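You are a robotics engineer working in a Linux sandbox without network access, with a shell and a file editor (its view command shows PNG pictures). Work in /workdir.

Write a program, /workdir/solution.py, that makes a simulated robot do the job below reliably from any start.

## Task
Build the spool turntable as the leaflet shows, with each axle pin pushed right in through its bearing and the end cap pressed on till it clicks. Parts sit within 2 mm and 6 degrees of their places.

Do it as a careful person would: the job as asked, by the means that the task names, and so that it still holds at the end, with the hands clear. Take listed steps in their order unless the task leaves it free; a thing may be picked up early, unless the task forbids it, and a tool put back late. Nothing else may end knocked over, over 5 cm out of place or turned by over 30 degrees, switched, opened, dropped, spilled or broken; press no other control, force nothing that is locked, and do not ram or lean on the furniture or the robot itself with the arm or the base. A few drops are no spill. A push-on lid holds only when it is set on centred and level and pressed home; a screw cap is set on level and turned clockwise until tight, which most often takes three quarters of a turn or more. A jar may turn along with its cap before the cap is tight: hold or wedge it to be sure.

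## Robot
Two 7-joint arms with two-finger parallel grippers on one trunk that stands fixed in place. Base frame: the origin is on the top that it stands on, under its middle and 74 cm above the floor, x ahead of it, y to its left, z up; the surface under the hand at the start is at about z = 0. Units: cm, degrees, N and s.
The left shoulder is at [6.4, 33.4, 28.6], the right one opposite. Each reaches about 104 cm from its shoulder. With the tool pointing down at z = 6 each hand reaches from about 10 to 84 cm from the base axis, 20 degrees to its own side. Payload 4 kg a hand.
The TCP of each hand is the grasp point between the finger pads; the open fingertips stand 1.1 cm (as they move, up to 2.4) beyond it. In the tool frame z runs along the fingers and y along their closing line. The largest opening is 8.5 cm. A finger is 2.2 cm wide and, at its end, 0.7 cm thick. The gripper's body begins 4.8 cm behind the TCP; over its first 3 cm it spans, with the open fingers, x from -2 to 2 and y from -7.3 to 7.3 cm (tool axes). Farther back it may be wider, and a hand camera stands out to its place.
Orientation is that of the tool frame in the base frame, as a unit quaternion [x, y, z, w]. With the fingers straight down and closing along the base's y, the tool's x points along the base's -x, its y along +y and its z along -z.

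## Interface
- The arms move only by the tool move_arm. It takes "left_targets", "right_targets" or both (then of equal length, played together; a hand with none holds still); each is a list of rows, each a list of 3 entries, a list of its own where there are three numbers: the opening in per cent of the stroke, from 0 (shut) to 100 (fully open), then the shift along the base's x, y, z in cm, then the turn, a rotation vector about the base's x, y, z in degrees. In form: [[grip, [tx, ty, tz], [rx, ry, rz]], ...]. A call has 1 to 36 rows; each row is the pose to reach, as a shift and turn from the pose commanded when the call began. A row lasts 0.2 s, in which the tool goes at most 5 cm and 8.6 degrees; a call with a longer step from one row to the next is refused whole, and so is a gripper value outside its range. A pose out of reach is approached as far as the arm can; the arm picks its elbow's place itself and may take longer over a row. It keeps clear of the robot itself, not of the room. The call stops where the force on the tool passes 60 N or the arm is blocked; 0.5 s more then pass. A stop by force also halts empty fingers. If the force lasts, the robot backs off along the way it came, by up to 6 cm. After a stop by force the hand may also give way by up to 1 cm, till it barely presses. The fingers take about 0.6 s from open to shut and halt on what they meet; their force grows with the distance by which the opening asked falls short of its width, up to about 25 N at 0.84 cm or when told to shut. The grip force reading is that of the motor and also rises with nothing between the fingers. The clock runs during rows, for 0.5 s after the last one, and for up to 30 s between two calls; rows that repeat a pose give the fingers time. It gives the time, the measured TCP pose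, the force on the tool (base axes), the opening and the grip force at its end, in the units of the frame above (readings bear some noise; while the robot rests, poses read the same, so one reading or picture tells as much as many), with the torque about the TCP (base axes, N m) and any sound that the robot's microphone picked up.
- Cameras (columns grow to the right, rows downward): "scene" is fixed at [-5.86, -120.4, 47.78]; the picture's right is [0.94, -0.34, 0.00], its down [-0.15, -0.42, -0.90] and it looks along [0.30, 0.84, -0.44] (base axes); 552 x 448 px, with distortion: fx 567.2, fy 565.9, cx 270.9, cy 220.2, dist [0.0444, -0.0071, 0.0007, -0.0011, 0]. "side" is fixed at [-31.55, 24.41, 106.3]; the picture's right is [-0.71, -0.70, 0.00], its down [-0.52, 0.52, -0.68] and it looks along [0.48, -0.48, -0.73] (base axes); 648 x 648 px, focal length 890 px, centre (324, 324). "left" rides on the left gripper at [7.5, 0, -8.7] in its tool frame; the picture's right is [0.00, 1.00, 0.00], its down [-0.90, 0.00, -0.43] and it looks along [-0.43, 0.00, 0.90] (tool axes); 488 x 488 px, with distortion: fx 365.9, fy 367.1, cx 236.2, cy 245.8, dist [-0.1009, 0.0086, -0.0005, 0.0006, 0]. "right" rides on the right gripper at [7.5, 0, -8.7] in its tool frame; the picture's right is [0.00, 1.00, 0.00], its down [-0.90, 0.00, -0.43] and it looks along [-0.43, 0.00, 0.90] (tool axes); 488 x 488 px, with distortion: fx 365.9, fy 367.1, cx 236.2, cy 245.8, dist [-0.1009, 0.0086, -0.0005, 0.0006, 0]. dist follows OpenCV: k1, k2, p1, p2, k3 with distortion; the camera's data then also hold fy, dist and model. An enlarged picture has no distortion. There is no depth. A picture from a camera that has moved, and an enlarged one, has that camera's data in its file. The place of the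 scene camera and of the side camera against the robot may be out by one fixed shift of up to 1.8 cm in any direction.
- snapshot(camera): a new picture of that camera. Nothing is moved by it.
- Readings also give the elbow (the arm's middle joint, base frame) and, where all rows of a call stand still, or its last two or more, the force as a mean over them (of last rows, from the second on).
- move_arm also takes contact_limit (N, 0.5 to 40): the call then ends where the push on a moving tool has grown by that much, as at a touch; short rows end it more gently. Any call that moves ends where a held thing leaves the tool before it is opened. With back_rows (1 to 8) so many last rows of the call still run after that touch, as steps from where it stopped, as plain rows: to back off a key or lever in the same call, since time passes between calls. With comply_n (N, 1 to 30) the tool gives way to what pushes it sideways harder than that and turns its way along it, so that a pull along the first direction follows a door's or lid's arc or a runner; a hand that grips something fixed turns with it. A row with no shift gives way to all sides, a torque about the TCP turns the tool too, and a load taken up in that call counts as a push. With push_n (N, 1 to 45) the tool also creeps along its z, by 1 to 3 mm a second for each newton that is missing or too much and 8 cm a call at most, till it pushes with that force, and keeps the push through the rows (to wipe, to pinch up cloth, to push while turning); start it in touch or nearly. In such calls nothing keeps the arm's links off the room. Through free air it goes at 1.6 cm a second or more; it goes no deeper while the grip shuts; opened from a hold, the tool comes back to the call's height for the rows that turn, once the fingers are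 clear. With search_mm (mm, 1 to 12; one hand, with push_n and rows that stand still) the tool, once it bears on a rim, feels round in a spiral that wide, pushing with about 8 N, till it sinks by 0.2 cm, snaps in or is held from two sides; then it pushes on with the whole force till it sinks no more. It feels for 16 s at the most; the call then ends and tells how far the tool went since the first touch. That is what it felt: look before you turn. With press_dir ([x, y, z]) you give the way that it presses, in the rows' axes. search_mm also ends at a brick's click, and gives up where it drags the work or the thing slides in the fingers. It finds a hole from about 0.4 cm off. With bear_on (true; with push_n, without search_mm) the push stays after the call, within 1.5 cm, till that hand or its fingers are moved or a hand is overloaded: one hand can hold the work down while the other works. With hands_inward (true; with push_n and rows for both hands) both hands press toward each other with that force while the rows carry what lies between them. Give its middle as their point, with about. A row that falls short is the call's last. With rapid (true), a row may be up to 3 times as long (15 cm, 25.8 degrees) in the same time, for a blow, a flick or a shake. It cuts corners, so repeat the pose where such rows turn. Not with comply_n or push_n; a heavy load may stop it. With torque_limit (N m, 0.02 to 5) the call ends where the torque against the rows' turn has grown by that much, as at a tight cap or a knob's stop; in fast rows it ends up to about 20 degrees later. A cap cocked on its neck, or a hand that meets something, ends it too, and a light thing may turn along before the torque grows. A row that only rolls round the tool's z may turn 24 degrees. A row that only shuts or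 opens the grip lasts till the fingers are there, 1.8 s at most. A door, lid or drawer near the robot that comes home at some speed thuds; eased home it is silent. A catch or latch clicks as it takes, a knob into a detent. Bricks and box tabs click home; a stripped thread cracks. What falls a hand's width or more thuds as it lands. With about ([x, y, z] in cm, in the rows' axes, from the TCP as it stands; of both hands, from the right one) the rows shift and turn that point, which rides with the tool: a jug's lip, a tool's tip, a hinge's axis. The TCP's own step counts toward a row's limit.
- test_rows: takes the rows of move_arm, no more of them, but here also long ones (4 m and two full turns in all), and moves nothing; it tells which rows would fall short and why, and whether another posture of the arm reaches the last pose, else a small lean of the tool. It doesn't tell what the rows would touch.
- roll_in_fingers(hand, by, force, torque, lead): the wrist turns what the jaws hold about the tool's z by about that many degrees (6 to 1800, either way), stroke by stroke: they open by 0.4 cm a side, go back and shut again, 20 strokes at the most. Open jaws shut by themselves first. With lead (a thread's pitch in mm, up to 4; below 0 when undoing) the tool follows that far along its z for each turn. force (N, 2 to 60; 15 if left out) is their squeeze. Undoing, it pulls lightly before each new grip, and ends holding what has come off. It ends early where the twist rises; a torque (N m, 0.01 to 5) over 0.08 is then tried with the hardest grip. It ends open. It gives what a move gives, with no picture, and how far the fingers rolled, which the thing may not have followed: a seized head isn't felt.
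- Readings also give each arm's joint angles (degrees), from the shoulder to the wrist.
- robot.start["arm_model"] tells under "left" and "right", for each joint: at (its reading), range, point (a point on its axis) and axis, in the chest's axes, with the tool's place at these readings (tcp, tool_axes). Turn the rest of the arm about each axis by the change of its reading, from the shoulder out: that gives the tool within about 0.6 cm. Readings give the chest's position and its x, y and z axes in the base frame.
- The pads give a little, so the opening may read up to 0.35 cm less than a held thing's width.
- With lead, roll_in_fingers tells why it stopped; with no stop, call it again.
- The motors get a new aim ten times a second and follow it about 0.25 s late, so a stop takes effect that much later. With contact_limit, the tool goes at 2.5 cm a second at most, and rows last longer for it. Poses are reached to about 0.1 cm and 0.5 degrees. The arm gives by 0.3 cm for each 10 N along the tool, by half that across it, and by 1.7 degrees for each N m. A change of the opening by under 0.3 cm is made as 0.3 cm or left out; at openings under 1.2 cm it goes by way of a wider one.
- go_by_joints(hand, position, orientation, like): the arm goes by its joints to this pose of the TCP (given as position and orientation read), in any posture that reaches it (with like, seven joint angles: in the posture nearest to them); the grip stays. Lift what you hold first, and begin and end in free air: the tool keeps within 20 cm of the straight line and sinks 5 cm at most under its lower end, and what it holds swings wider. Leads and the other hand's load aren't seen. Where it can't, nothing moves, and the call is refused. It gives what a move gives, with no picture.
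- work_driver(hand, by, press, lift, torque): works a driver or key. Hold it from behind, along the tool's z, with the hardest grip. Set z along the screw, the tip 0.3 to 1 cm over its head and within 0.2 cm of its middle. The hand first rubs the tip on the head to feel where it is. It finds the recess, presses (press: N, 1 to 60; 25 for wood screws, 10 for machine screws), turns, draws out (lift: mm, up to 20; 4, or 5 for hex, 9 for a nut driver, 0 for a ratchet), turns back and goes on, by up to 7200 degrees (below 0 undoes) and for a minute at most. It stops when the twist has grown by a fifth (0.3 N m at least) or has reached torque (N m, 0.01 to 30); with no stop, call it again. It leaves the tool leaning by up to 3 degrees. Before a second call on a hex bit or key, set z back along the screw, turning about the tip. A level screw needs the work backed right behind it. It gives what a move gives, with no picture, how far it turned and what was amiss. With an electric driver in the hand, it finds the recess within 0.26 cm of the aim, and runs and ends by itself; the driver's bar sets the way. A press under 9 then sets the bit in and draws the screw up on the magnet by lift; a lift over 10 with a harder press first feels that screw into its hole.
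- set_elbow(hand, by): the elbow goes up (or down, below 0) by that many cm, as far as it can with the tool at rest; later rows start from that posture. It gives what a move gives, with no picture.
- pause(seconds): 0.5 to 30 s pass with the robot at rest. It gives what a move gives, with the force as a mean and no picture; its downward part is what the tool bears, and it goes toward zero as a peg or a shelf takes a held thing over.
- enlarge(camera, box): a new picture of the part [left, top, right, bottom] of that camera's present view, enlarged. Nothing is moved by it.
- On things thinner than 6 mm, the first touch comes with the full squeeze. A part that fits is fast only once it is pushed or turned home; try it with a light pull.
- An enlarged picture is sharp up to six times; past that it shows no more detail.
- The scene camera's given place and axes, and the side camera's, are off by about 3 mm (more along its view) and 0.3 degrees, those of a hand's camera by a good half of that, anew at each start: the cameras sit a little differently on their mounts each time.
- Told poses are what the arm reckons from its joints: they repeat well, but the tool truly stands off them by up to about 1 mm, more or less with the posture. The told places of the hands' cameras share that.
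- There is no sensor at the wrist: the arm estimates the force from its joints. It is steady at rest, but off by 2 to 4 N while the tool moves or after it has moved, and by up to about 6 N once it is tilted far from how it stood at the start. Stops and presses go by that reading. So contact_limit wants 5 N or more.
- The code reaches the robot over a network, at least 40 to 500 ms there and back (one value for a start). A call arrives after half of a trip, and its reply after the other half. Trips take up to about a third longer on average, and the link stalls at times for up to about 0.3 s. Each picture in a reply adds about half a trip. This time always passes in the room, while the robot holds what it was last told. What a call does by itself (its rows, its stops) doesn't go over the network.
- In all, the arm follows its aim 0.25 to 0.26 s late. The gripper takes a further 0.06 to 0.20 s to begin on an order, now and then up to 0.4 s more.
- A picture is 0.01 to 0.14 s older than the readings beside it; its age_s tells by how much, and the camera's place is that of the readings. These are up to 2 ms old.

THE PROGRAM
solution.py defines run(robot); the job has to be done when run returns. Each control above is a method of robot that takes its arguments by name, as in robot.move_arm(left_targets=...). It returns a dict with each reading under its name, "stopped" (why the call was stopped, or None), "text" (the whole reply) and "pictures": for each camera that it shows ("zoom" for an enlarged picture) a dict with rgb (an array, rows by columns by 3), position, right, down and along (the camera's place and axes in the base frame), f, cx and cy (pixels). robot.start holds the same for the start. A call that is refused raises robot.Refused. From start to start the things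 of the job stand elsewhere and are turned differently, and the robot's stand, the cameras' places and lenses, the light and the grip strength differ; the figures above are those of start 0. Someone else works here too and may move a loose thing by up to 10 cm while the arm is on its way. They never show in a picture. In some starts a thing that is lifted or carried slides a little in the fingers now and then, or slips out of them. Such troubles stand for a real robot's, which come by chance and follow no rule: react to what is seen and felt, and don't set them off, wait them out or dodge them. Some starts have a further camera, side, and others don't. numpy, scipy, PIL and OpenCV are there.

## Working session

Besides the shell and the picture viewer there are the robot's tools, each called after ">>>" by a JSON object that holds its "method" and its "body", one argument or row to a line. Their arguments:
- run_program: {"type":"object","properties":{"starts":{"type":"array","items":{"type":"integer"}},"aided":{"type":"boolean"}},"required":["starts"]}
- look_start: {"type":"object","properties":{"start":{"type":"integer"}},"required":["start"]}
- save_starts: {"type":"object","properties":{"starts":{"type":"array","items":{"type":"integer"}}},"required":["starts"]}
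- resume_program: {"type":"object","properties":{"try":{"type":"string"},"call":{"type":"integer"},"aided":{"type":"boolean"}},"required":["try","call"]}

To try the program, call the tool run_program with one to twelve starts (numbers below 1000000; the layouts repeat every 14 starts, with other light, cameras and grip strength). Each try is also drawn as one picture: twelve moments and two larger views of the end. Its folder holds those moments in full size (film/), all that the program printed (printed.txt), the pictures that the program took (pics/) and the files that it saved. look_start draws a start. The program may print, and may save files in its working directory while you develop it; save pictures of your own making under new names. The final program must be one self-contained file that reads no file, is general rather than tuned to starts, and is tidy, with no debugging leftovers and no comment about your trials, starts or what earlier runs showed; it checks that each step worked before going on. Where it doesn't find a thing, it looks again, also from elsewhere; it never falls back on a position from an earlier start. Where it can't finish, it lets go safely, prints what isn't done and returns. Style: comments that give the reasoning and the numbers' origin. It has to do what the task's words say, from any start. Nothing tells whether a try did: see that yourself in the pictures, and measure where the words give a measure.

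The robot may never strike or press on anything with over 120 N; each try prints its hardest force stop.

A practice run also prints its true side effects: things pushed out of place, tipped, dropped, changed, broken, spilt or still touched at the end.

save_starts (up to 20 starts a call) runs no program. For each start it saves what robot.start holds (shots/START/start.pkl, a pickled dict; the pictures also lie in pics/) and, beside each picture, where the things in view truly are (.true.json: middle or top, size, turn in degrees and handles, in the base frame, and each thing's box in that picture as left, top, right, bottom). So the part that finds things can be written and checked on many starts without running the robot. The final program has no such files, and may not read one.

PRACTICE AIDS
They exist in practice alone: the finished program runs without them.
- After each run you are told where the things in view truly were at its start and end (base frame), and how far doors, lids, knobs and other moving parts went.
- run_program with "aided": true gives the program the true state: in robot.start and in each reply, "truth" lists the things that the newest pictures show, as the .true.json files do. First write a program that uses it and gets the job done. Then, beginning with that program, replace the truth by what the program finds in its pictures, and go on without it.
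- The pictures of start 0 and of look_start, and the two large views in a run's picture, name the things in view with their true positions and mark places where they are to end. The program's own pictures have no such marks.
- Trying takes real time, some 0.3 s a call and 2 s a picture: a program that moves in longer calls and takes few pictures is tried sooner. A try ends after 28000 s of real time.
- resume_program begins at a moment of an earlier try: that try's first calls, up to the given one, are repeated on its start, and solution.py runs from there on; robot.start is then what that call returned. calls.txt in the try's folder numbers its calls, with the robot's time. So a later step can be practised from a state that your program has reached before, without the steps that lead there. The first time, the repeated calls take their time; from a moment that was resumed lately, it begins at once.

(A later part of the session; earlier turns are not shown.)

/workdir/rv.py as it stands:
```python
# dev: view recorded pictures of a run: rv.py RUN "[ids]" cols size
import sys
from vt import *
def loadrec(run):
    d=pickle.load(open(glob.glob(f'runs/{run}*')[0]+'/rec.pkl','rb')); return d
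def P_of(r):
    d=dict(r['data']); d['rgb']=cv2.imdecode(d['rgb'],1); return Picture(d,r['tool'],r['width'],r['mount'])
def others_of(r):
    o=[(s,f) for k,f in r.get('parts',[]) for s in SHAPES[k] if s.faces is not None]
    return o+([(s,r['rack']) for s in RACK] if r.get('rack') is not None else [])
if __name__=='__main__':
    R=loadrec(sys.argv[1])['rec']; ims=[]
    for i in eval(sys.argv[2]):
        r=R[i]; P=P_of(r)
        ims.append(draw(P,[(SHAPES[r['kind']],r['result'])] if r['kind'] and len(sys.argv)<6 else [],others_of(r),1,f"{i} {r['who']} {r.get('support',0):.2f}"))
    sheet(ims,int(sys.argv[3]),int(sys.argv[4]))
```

```bash
cd /workdir && ./lg 024_start5 296 320 | cut -c1-200; ./py rv.py 024_start5 "[53,54,78,80,81,82]" 3 450
```

```text
296 379 mv r 7 feel [17. -69.93 2.74] [-179 0 0] F [.2 -1.4 2.4] w 2.81 q [-76 37 -3 118 4 25 70] 
298 380 see#77 locate r pin s=.79 L=11 d=[.01 -.01 .03] a=.0 z=.79 err [.02 -.02 .09] T [18.5, -69.9, .7] y180 t90
299 382 mv r 2 [17.01 -69.93 2.72] [-179 0 0] F [.2 -.7 4.6] w 1.6 q [-76 37 -3 118 4 25 70] 
300 383 mv r 1 [16.99 -69.87 3.19] [-179 0 0] F [-.5 -.3 .8] w 1.6 q [-76 36 -3 118 4 26 70] 
302 388 mv r 3 [16.99 -69.96 5.29] [-179 0 0] F [1. -1.7 1.8] w 1.6 q [-76 34 -4 117 4 30 70] 
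304 389 see#78 measure_load r pin s=.78 L=9 d=[.08 .02 .07] a=2.8 z=3.42 err [.08 -.03 .23] T [18.5, -69.9, 3.2] y92 t90
304 389 PLACE axle pin 2
306 395 mv r 24 [18.09 -68.06 10.] [36 1 -2] F [1. -1.8 1.1] w 1.6 q [-46 28 36 120 -28 38 -44] 
307 398 mv r 13 [18.72 -67.08 9.96] [-40 3 0] F [.1 -1.3 .7] w 1.6 q [-31 33 56 123 -44 44 -104] 
309 400 see#79 locate r base s=.94 L=30 d=[.01 .03 -.01] a=.1 z=.04 err [.03 .04 .04] T [11.3, -60.9, 3.0] y-70 t0
310 400 see#80 measure_load r pin s=.78 L=9 d=[-.02 .03 0.] a=.3 z=8.06 err [-.04 .1 .16] T [17.6, -66.2, 7.9] y-40 t87
311 401 mv r 2 [18.63 -67.04 6.55] [-40 3 0] F [-.5 -.8 2.4] w 1.6 q [-35 37 51 125 -51 39 -98] 
312 403 mv r 7 feel [18.71 -67.08 3.51] [-40 3 0] F [-.5 .9 2.7] w 1.6 q [-39 41 46 125 -58 36 -92] 
314 404 see#81 measure_load r pin s=.71 L=9 d=[.05 -.01 .02] a=.1 z=1.63 err [.01 .11 .23] T [17.6, -66.2, 1.4] y-30 t87
315 404 see#82 locate r base s=.93 L=26 d=[.04 -.05 .02] a=.1 z=.06 err [.08 -.01 .06] T [11.3, -60.9, 3.0] y-70 t0
316 407 mv r 9 feel [16.77 -65.47 3.56] [-40 3 0] F [.6 -.9 1.8] w 1.6 q [-42 39 45 129 -59 34 -86] 
317 408 mv r 2 [16.76 -65.44 3.53] [-40 3 0] F [-.5 -.5 1.9] w 2.15 q [-42 39 45 130 -60 33 -86] 
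318 410 mv r 6 [16.52 -65.29 8.51] [-40 3 0] F [-1. .1 3.4] w 2.15 q [-35 32 54 128 -47 40 -97] 
318 410 INSPECT pin
320 411 see#83 locate r base s=.10 L=51 d=[-.11 .09 .02] a=.2 z=.08 err [1.47 -1.23 .08] T [9.8, -59.6, 3.0] y-71 t0
320 411 !! inspect the base is not where it was
320 411 RECOVER 
```

View /workdir/pics/m.png

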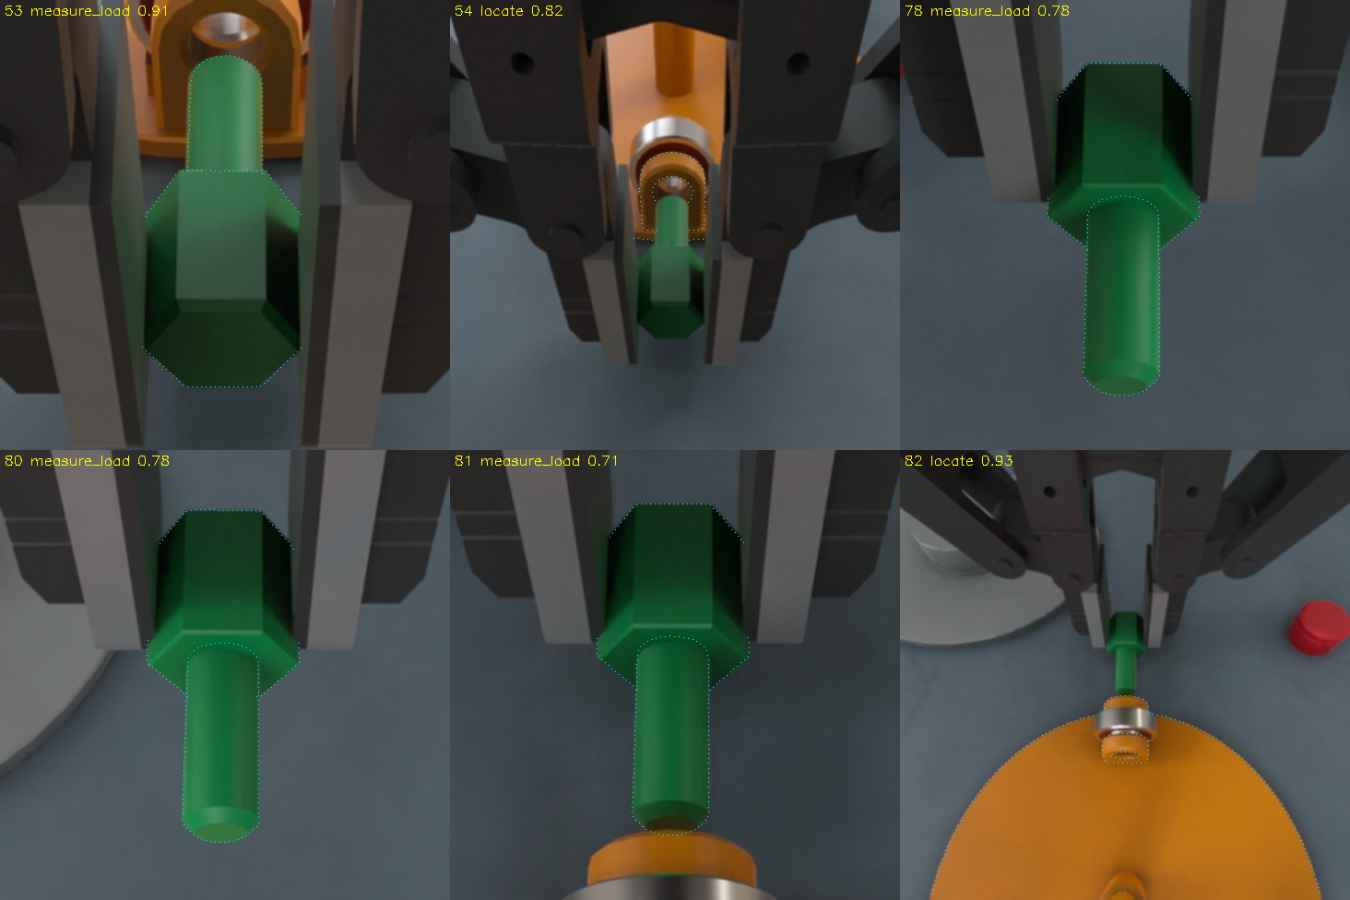

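```bash
cd /workdir && ./lg 024_start8 | grep -v " mv " | awk '$1>170' | grep -E "pin|!!|SEARCH" | cut -c1-150 | head -64
```

```text
171 222 see#44 locate l pin s=.83 L=11 d=[0. -.04 .02] a=.0 z=.79 err [-.14 -.02 .09] T [20.7, -10.4, .7] y-164 t90
177 230 see#45 measure_load l pin s=.79 L=9 d=[.05 .03 .07] a=2.1 z=3.42 err [-.02 .02 .13] T [20.6, -10.4, 3.3] y111 t90
177 230 PLACE axle pin 1
183 239 see#47 measure_load l pin s=.79 L=9 d=[-.04 .02 -.04] a=.5 z=8.12 err [-.13 -.03 .12] T [31.4, -16.3, 8.0] y41 t88
187 244 see#48 measure_load l pin s=.70 L=9 d=[-.06 -.05 .14] a=3.5 z=1.77 err [-.15 -.04 .38] T [31.5, -16.4, 1.4] y44 t88
192 251 INSPECT pin
194 252 !! inspect the base is not where it was
197 256 SEARCH base
227 287 INSPECT pin
232 291 see#63 inspect l pin s=.24 L=8 d=[.15 -.21 -.08] a=3.0 z=1.61 err [-.92 -1.36 .91] T [29.6, -17.4, .7] y-52 t90
237 296 see#65 inspect l pin s=.24 L=8 d=[-.17 .04 -.03] a=2.3 z=1.62 err [-1.28 -1.09 .92] T [29.6, -17.4, .7] y-52 t90
243 305 see#67 inspect l pin s=.33 L=9 d=[.19 .12 -.03] a=5.0 z=1.66 err [-.85 -1.01 .96] T [29.6, -17.4, .7] y-52 t90
243 305 !! inspect the pin is not in its place
246 310 SEARCH pin
249 311 see#69 triangulate l pin s=.80 L=11 d=[.24 -.11 .41] a=8.0 z=1.11 err [-.16 -.13 .41] T [29.6, -17.4, .7] y-52 t90
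250 311 see#70 triangulate l pin s=.01 L=6 d=[.19 -.31 -.18] a=4.0 z=1.57 err [-1.91 -2.22 .88] T [29.6, -17.4, .7] y-52 t90
251 311 see#71 triangulate l pin s=.55 L=5 d=[-.24 .41 -.03] a=14.6 z=1.07 err [-1.57 -1.2 .41] T [29.6, -17.4, .7] y-52 t90
252 311 see#72 triangulate l pin s=.00 L=7 d=[.02 .01 .01] a=.0 z=1.70 err [-1.83 -1.71 1.] T [29.6, -17.4, .7] y-52 t90
256 318 see#73 triangulate l pin s=.87 L=10 d=[.02 .11 -.18] a=4.0 z=.92 err [-.15 -.01 .22] T [29.6, -17.4, .7] y-52 t90
256 318 PICK pin left -> axle pin 2 cost .0 at [16.93 -3.67 .75] [166. 0 0.]
260 325 see#74 locate l pin s=.72 L=11 d=[-.16 -.1 .05] a=.0 z=.80 err [-.14 -.01 .1] T [17.1, -3.8, .7] y166 t90
264 329 see#75 locate l pin s=.81 L=11 d=[0. -.01 .03] a=.1 z=.83 err [-.14 -.02 .13] T [17.1, -3.8, .7] y166 t90
270 338 see#76 measure_load l pin s=.79 L=9 d=[.06 -.02 .06] a=2.1 z=3.49 err [-.09 -.01 .2] T [17.1, -3.8, 3.3] y110 t90
270 338 PLACE axle pin 2
275 342 see#78 measure_load l pin s=.81 L=9 d=[-.02 0. -.05] a=.4 z=8.11 err [-.12 -.01 .11] T [15.7, -19.2, 8.0] y157 t88
279 347 see#79 measure_load l pin s=.74 L=8 d=[.03 -.02 .06] a=.5 z=1.70 err [-.02 -.04 .2] T [15.7, -19.2, 1.5] y155 t88
283 353 INSPECT pin
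286 354 see#82 inspect l pin s=.87 L=5 d=[-.05 .03 -0.] a=.5 z=1.68 err [-.11 .04 .08] T [18.0, -20.3, 1.6] y-24 t92
286 354 -> misfit axle pin 2 [.06 0. .54]
294 368 INSPECT pin
297 369 see#85 inspect l pin s=.80 L=6 d=[-.07 .01 0.] a=1.8 z=1.69 err [-.13 .04 .1] T [18.0, -20.3, 1.6] y-24 t92
297 369 -> misfit axle pin 2 [.07 .02 2.21]
297 369 PICK pin left -> axle pin 1 cost .0 at [29.61 -17.29 .92] [36. 2. 0.]
301 374 see#86 locate l pin s=.80 L=10 d=[-.04 -.01 .01] a=1.0 z=.93 err [-.19 -.02 .23] T [29.6, -17.4, .7] y-52 t90
305 378 see#87 locate l pin s=.82 L=10 d=[.02 -.02 -.06] a=.1 z=.87 err [-.16 -.04 .16] T [29.6, -17.4, .7] y-52 t90
312 388 see#88 measure_load l pin s=.78 L=9 d=[-.02 -.05 -.04] a=4.2 z=3.50 err [-.07 -.12 .21] T [29.5, -17.4, 3.3] y-52 t90
312 388 PLACE axle pin 1
317 391 see#90 measure_load l pin s=.64 L=9 d=[.02 .04 .03] a=3.0 z=8.07 err [-.06 -.04 .16] T [29.8, -17.7, 7.9] y-50 t86
318 391 see#91 measure_load l pin s=.66 L=8 d=[.05 .06 -.03] a=3.3 z=8.01 err [-.03 -.03 .1] T [29.8, -17.7, 7.9] y-50 t86
322 396 see#92 measure_load l pin s=.52 L=9 d=[-.01 -.05 .22] a=5.7 z=1.89 err [-.07 -.08 .31] T [29.8, -17.8, 1.6] y-52 t88
323 396 see#93 measure_load l pin s=.56 L=9 d=[-.04 -.06 .28] a=6.9 z=1.95 err [-.1 -.1 .37] T [29.8, -17.8, 1.6] y-52 t88
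323 396 !! place the pin in the fingers is unclear
326 401 PLACE axle pin 1
331 404 see#95 measure_load l pin s=.67 L=9 d=[-.02 -.01 .05] a=.1 z=8.05 err [-.08 -.05 .15] T [29.8, -17.8, 7.9] y-52 t88
335 409 see#96 measure_load l pin s=.51 L=9 d=[-.02 -.02 .21] a=6.0 z=1.83 err [-.12 0. .35] T [29.8, -17.8, 1.5] y-53 t89
336 409 see#97 measure_load l pin s=.54 L=9 d=[-.06 -.04 .29] a=7.0 z=1.91 err [-.16 -.03 .44] T [29.8, -17.8, 1.5] y-53 t89
336 409 !! place the pin in the fingers is unclear
339 413 PLACE axle pin 1
344 416 see#99 measure_load l pin s=.67 L=9 d=[0. 0. .02] a=.2 z=8.10 err [-.06 -.01 .1] T [29.7, -17.8, 8.0] y-52 t88
348 421 see#100 measure_load l pin s=.53 L=9 d=[-.01 0. .21] a=5.4 z=1.88 err [-.09 -.05 .3] T [29.9, -17.8, 1.6] y-52 t88
349 421 see#101 measure_load l pin s=.53 L=9 d=[-.03 -.01 .26] a=7.4 z=1.94 err [-.11 -.06 .36] T [29.9, -17.8, 1.6] y-52 t88
349 421 !! place the pin in the fingers is unclear
357 433 see#102 measure_load l pin s=.65 L=8 d=[-.05 .04 .01] a=.8 z=8.05 err [-.05 -.01 .15] T [36.6, 3.0, 7.9] y92 t88
358 433 see#103 measure_load l pin s=.66 L=8 d=[-.05 .04 .02] a=.4 z=8.06 err [-.04 -.01 .16] T [36.6, 3.0, 7.9] y92 t88
362 438 see#104 measure_load l pin s=.64 L=9 d=[.04 .01 .08] a=1.1 z=1.85 err [-.05 -.07 .16] T [36.8, 3.1, 1.7] y91 t89
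363 438 see#105 measure_load l pin s=.64 L=9 d=[.04 .01 .07] a=1.4 z=1.84 err [-.05 -.07 .15] T [36.8, 3.1, 1.7] y91 t89
363 438 !! place the pin in the fingers is unclear
363 438 !! put_down the pin in the fingers is unclear
371 454 SEARCH pin
377 459 see#107 triangulate l pin s=.85 L=11 d=[.01 -.01 .33] a=2.4 z=1.03 err [.02 0. .34] T [37.5, 2.8, .7] y90 t90
378 459 see#108 triangulate l pin s=.83 L=11 d=[.08 -.16 .46] a=2.6 z=1.08 err [.04 0. .39] T [37.5, 2.8, .7] y90 t90
379 459 see#109 triangulate l pin s=.86 L=11 d=[-.37 -.16 .38] a=2.6 z=1.08 err [.04 0 .39] T [37.5, 2.8, .7] y90 t90
383 466 see#110 triangulate l pin s=.89 L=11 d=[-.12 -.01 -.21] a=3.2 z=.87 err [-.08 -.01 .19] T [37.5, 2.8, .7] y90 t90
383 466 PICK pin left -> axle pin 1 cost .0 at [5.91 -10.93 .72] [165. 0 0.]
```

```bash
cd /workdir && ./lg 024_start6 | grep -v " mv " | awk '$1>200' | grep -E "pin|!!|SEARCH|test" | cut -c1-170 | head -50
```

```text
202 248 see#54 inspect l pin s=.80 L=7 d=[.03 .05 0.] a=2.1 z=1.61 err [.07 -.07 .02] T [23.5, -20.7, 1.6] y-96 t92
202 248 -> misfit axle pin 1 [.05 .02 2.23]
202 248 PICK pin left -> axle pin 3 cost 1.5 at [11.33 -22.94 .72] [-154. 15. 0.]
206 253 see#55 locate l pin s=.79 L=11 d=[-.02 -.1 .05] a=.1 z=.78 err [-.01 -.06 .08] T [11.5, -22.9, .7] y-154 t90
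210 257 see#56 locate l pin s=.78 L=10 d=[.03 .02 .01] a=.1 z=.78 err [.01 -.03 .08] T [11.5, -22.9, .7] y-154 t90
216 265 see#57 measure_load l pin s=.68 L=9 d=[.08 .01 -.01] a=.8 z=3.45 err [.09 -.04 .16] T [11.5, -22.9, 3.3] y-104 t90
216 265 PLACE axle pin 3
222 277 see#59 measure_load l pin s=.76 L=9 d=[-.01 .01 -.01] a=.1 z=7.87 err [0. 0 .07] T [28.7, -31.7, 7.8] y-49 t89
226 281 see#60 measure_load l pin s=.71 L=8 d=[-.01 .02 .09] a=.2 z=1.66 err [.02 -.01 .16] T [28.7, -31.6, 1.5] y-42 t89
232 289 INSPECT pin
235 290 see#63 inspect l pin s=1.00 L=5 d=[.04 -.03 .01] a=.9 z=1.66 err [-.02 -.01 .06] T [26.9, -30.1, 1.6] y142 t92
235 290 -> misfit axle pin 3 [.05 .01 .77]
244 308 INSPECT pin
247 309 see#66 inspect l pin s=.81 L=6 d=[.07 -.03 -0.] a=1.6 z=1.58 err [.07 -.02 -.01] T [26.9, -30.0, 1.6] y160 t92
247 309 -> misfit axle pin 3 [.07 .03 1.88]
270 335 INSPECT pin
272 335 see#77 inspect l pin s=.96 L=5 d=[.07 .08 0.] a=3.6 z=1.64 err [.08 .02 .05] T [27.2, -23.0, 1.6] y-98 t92
272 335 -> misfit axle pin 1 [.1 .02 1.14]
272 335 INSPECT pin
274 335 see#79 inspect l pin s=.90 L=4 d=[0 -.1 -.02] a=6.4 z=1.60 err [.06 -.03 .01] T [22.8, -32.1, 1.6] y150 t92
274 335 -> misfit axle pin 3 [.1 .02 2.82]
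274 335 PICK pin right -> a spare place cost 5.0 at [5.95 6.03 .7] [-158. 30. 0.]
284 368 see#80 locate r pin s=.73 L=10 d=[0. .01 .04] a=.2 z=.75 err [.03 .01 .05] T [6.1, 6.1, .7] y-158 t90
288 372 see#81 locate r pin s=.58 L=9 d=[.1 .01 .04] a=.1 z=.79 err [.13 .02 .09] T [6.1, 6.1, .7] y-158 t90
288 372 !! pick the pin is not where it was
291 376 SEARCH pin
297 381 see#83 triangulate r pin s=.82 L=11 d=[.04 -.14 .29] a=8.2 z=.99 err [.13 .04 .3] T [6.1, 6.1, .7] y-158 t90
298 381 see#84 triangulate r pin s=.83 L=11 d=[.08 .02 .21] a=2.6 z=.96 err [.11 .03 .27] T [6.1, 6.1, .7] y-158 t90
299 381 see#85 triangulate r pin s=.81 L=11 d=[-.3 -.2 .28] a=8.4 z=.98 err [.12 .04 .29] T [6.1, 6.1, .7] y-158 t90
303 387 see#86 triangulate r pin s=.87 L=11 d=[-.09 -.06 -.33] a=5.2 z=.63 err [.02 -.03 -.06] T [6.1, 6.1, .7] y-158 t90
303 387 PICK pin right -> axle pin 2 cost 5.8 at [5.93 5.99 .83] [-157. 33. 0.]
307 395 see#87 locate r pin s=.50 L=10 d=[.19 .08 .06] a=1.0 z=.88 err [.21 .05 .2] T [6.1, 6.1, .7] y-158 t90
307 395 !! pick the pin is not where it was
310 399 SEARCH pin
316 405 see#89 triangulate r pin s=.83 L=11 d=[.04 -.12 .26] a=8.1 z=.96 err [.11 .06 .27] T [6.1, 6.1, .7] y-158 t90
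317 405 see#90 triangulate r pin s=.83 L=11 d=[.1 .09 .15] a=4.7 z=.98 err [.12 .06 .29] T [6.1, 6.1, .7] y-158 t90
318 405 see#91 triangulate r pin s=.83 L=11 d=[-.29 -.13 .28] a=8.1 z=.98 err [.12 .06 .29] T [6.1, 6.1, .7] y-158 t90
322 411 see#92 triangulate r pin s=.85 L=11 d=[-.1 -.07 -.36] a=4.8 z=.60 err [.02 -.01 -.09] T [6.1, 6.1, .7] y-158 t90
322 411 PICK pin right -> a spare place cost 3.5 at [5.93 6.02 .82] [-67. 45. 4.]
323 411 test right hand would fall short: row 19 (row 19: the arm would meet the robot's body; short by 2.9 cm and .0 degrees; no clear posture reaches the last pose from
325 416 test right hand would fall short: row 19 (row 19: the arm would meet the robot's body; short by 2.9 cm and .0 degrees; no clear posture reaches the last pose from
326 416 test right hand would fall short: row 20 (row 20: the arm would meet the robot's body; short by 2.9 cm and .0 degrees; no clear posture reaches the last pose from
327 416 test right hand would fall short: row 20 (row 20: the arm would meet the robot's body; short by 2.9 cm and .0 degrees; no clear posture reaches the last pose from
327 416 !! pick the right hand has no way to the pin
329 418 PICK pin right -> axle pin 2 cost 5.9 at [5.93 6.02 .82] [-157. 34. 0.]
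333 426 see#93 locate r pin s=.54 L=10 d=[.31 .1 .08] a=.7 z=.90 err [.33 .09 .21] T [6.1, 6.1, .7] y-158 t90
333 426 !! pick the pin is not where it was
336 430 SEARCH pin
342 436 see#95 triangulate r pin s=.85 L=11 d=[.04 -.15 .27] a=8.2 z=.97 err [.12 .05 .28] T [6.1, 6.1, .7] y-158 t90
343 436 see#96 triangulate r pin s=.82 L=11 d=[.09 .06 .16] a=4.4 z=.97 err [.11 .05 .28] T [6.1, 6.1, .7] y-158 t90
```

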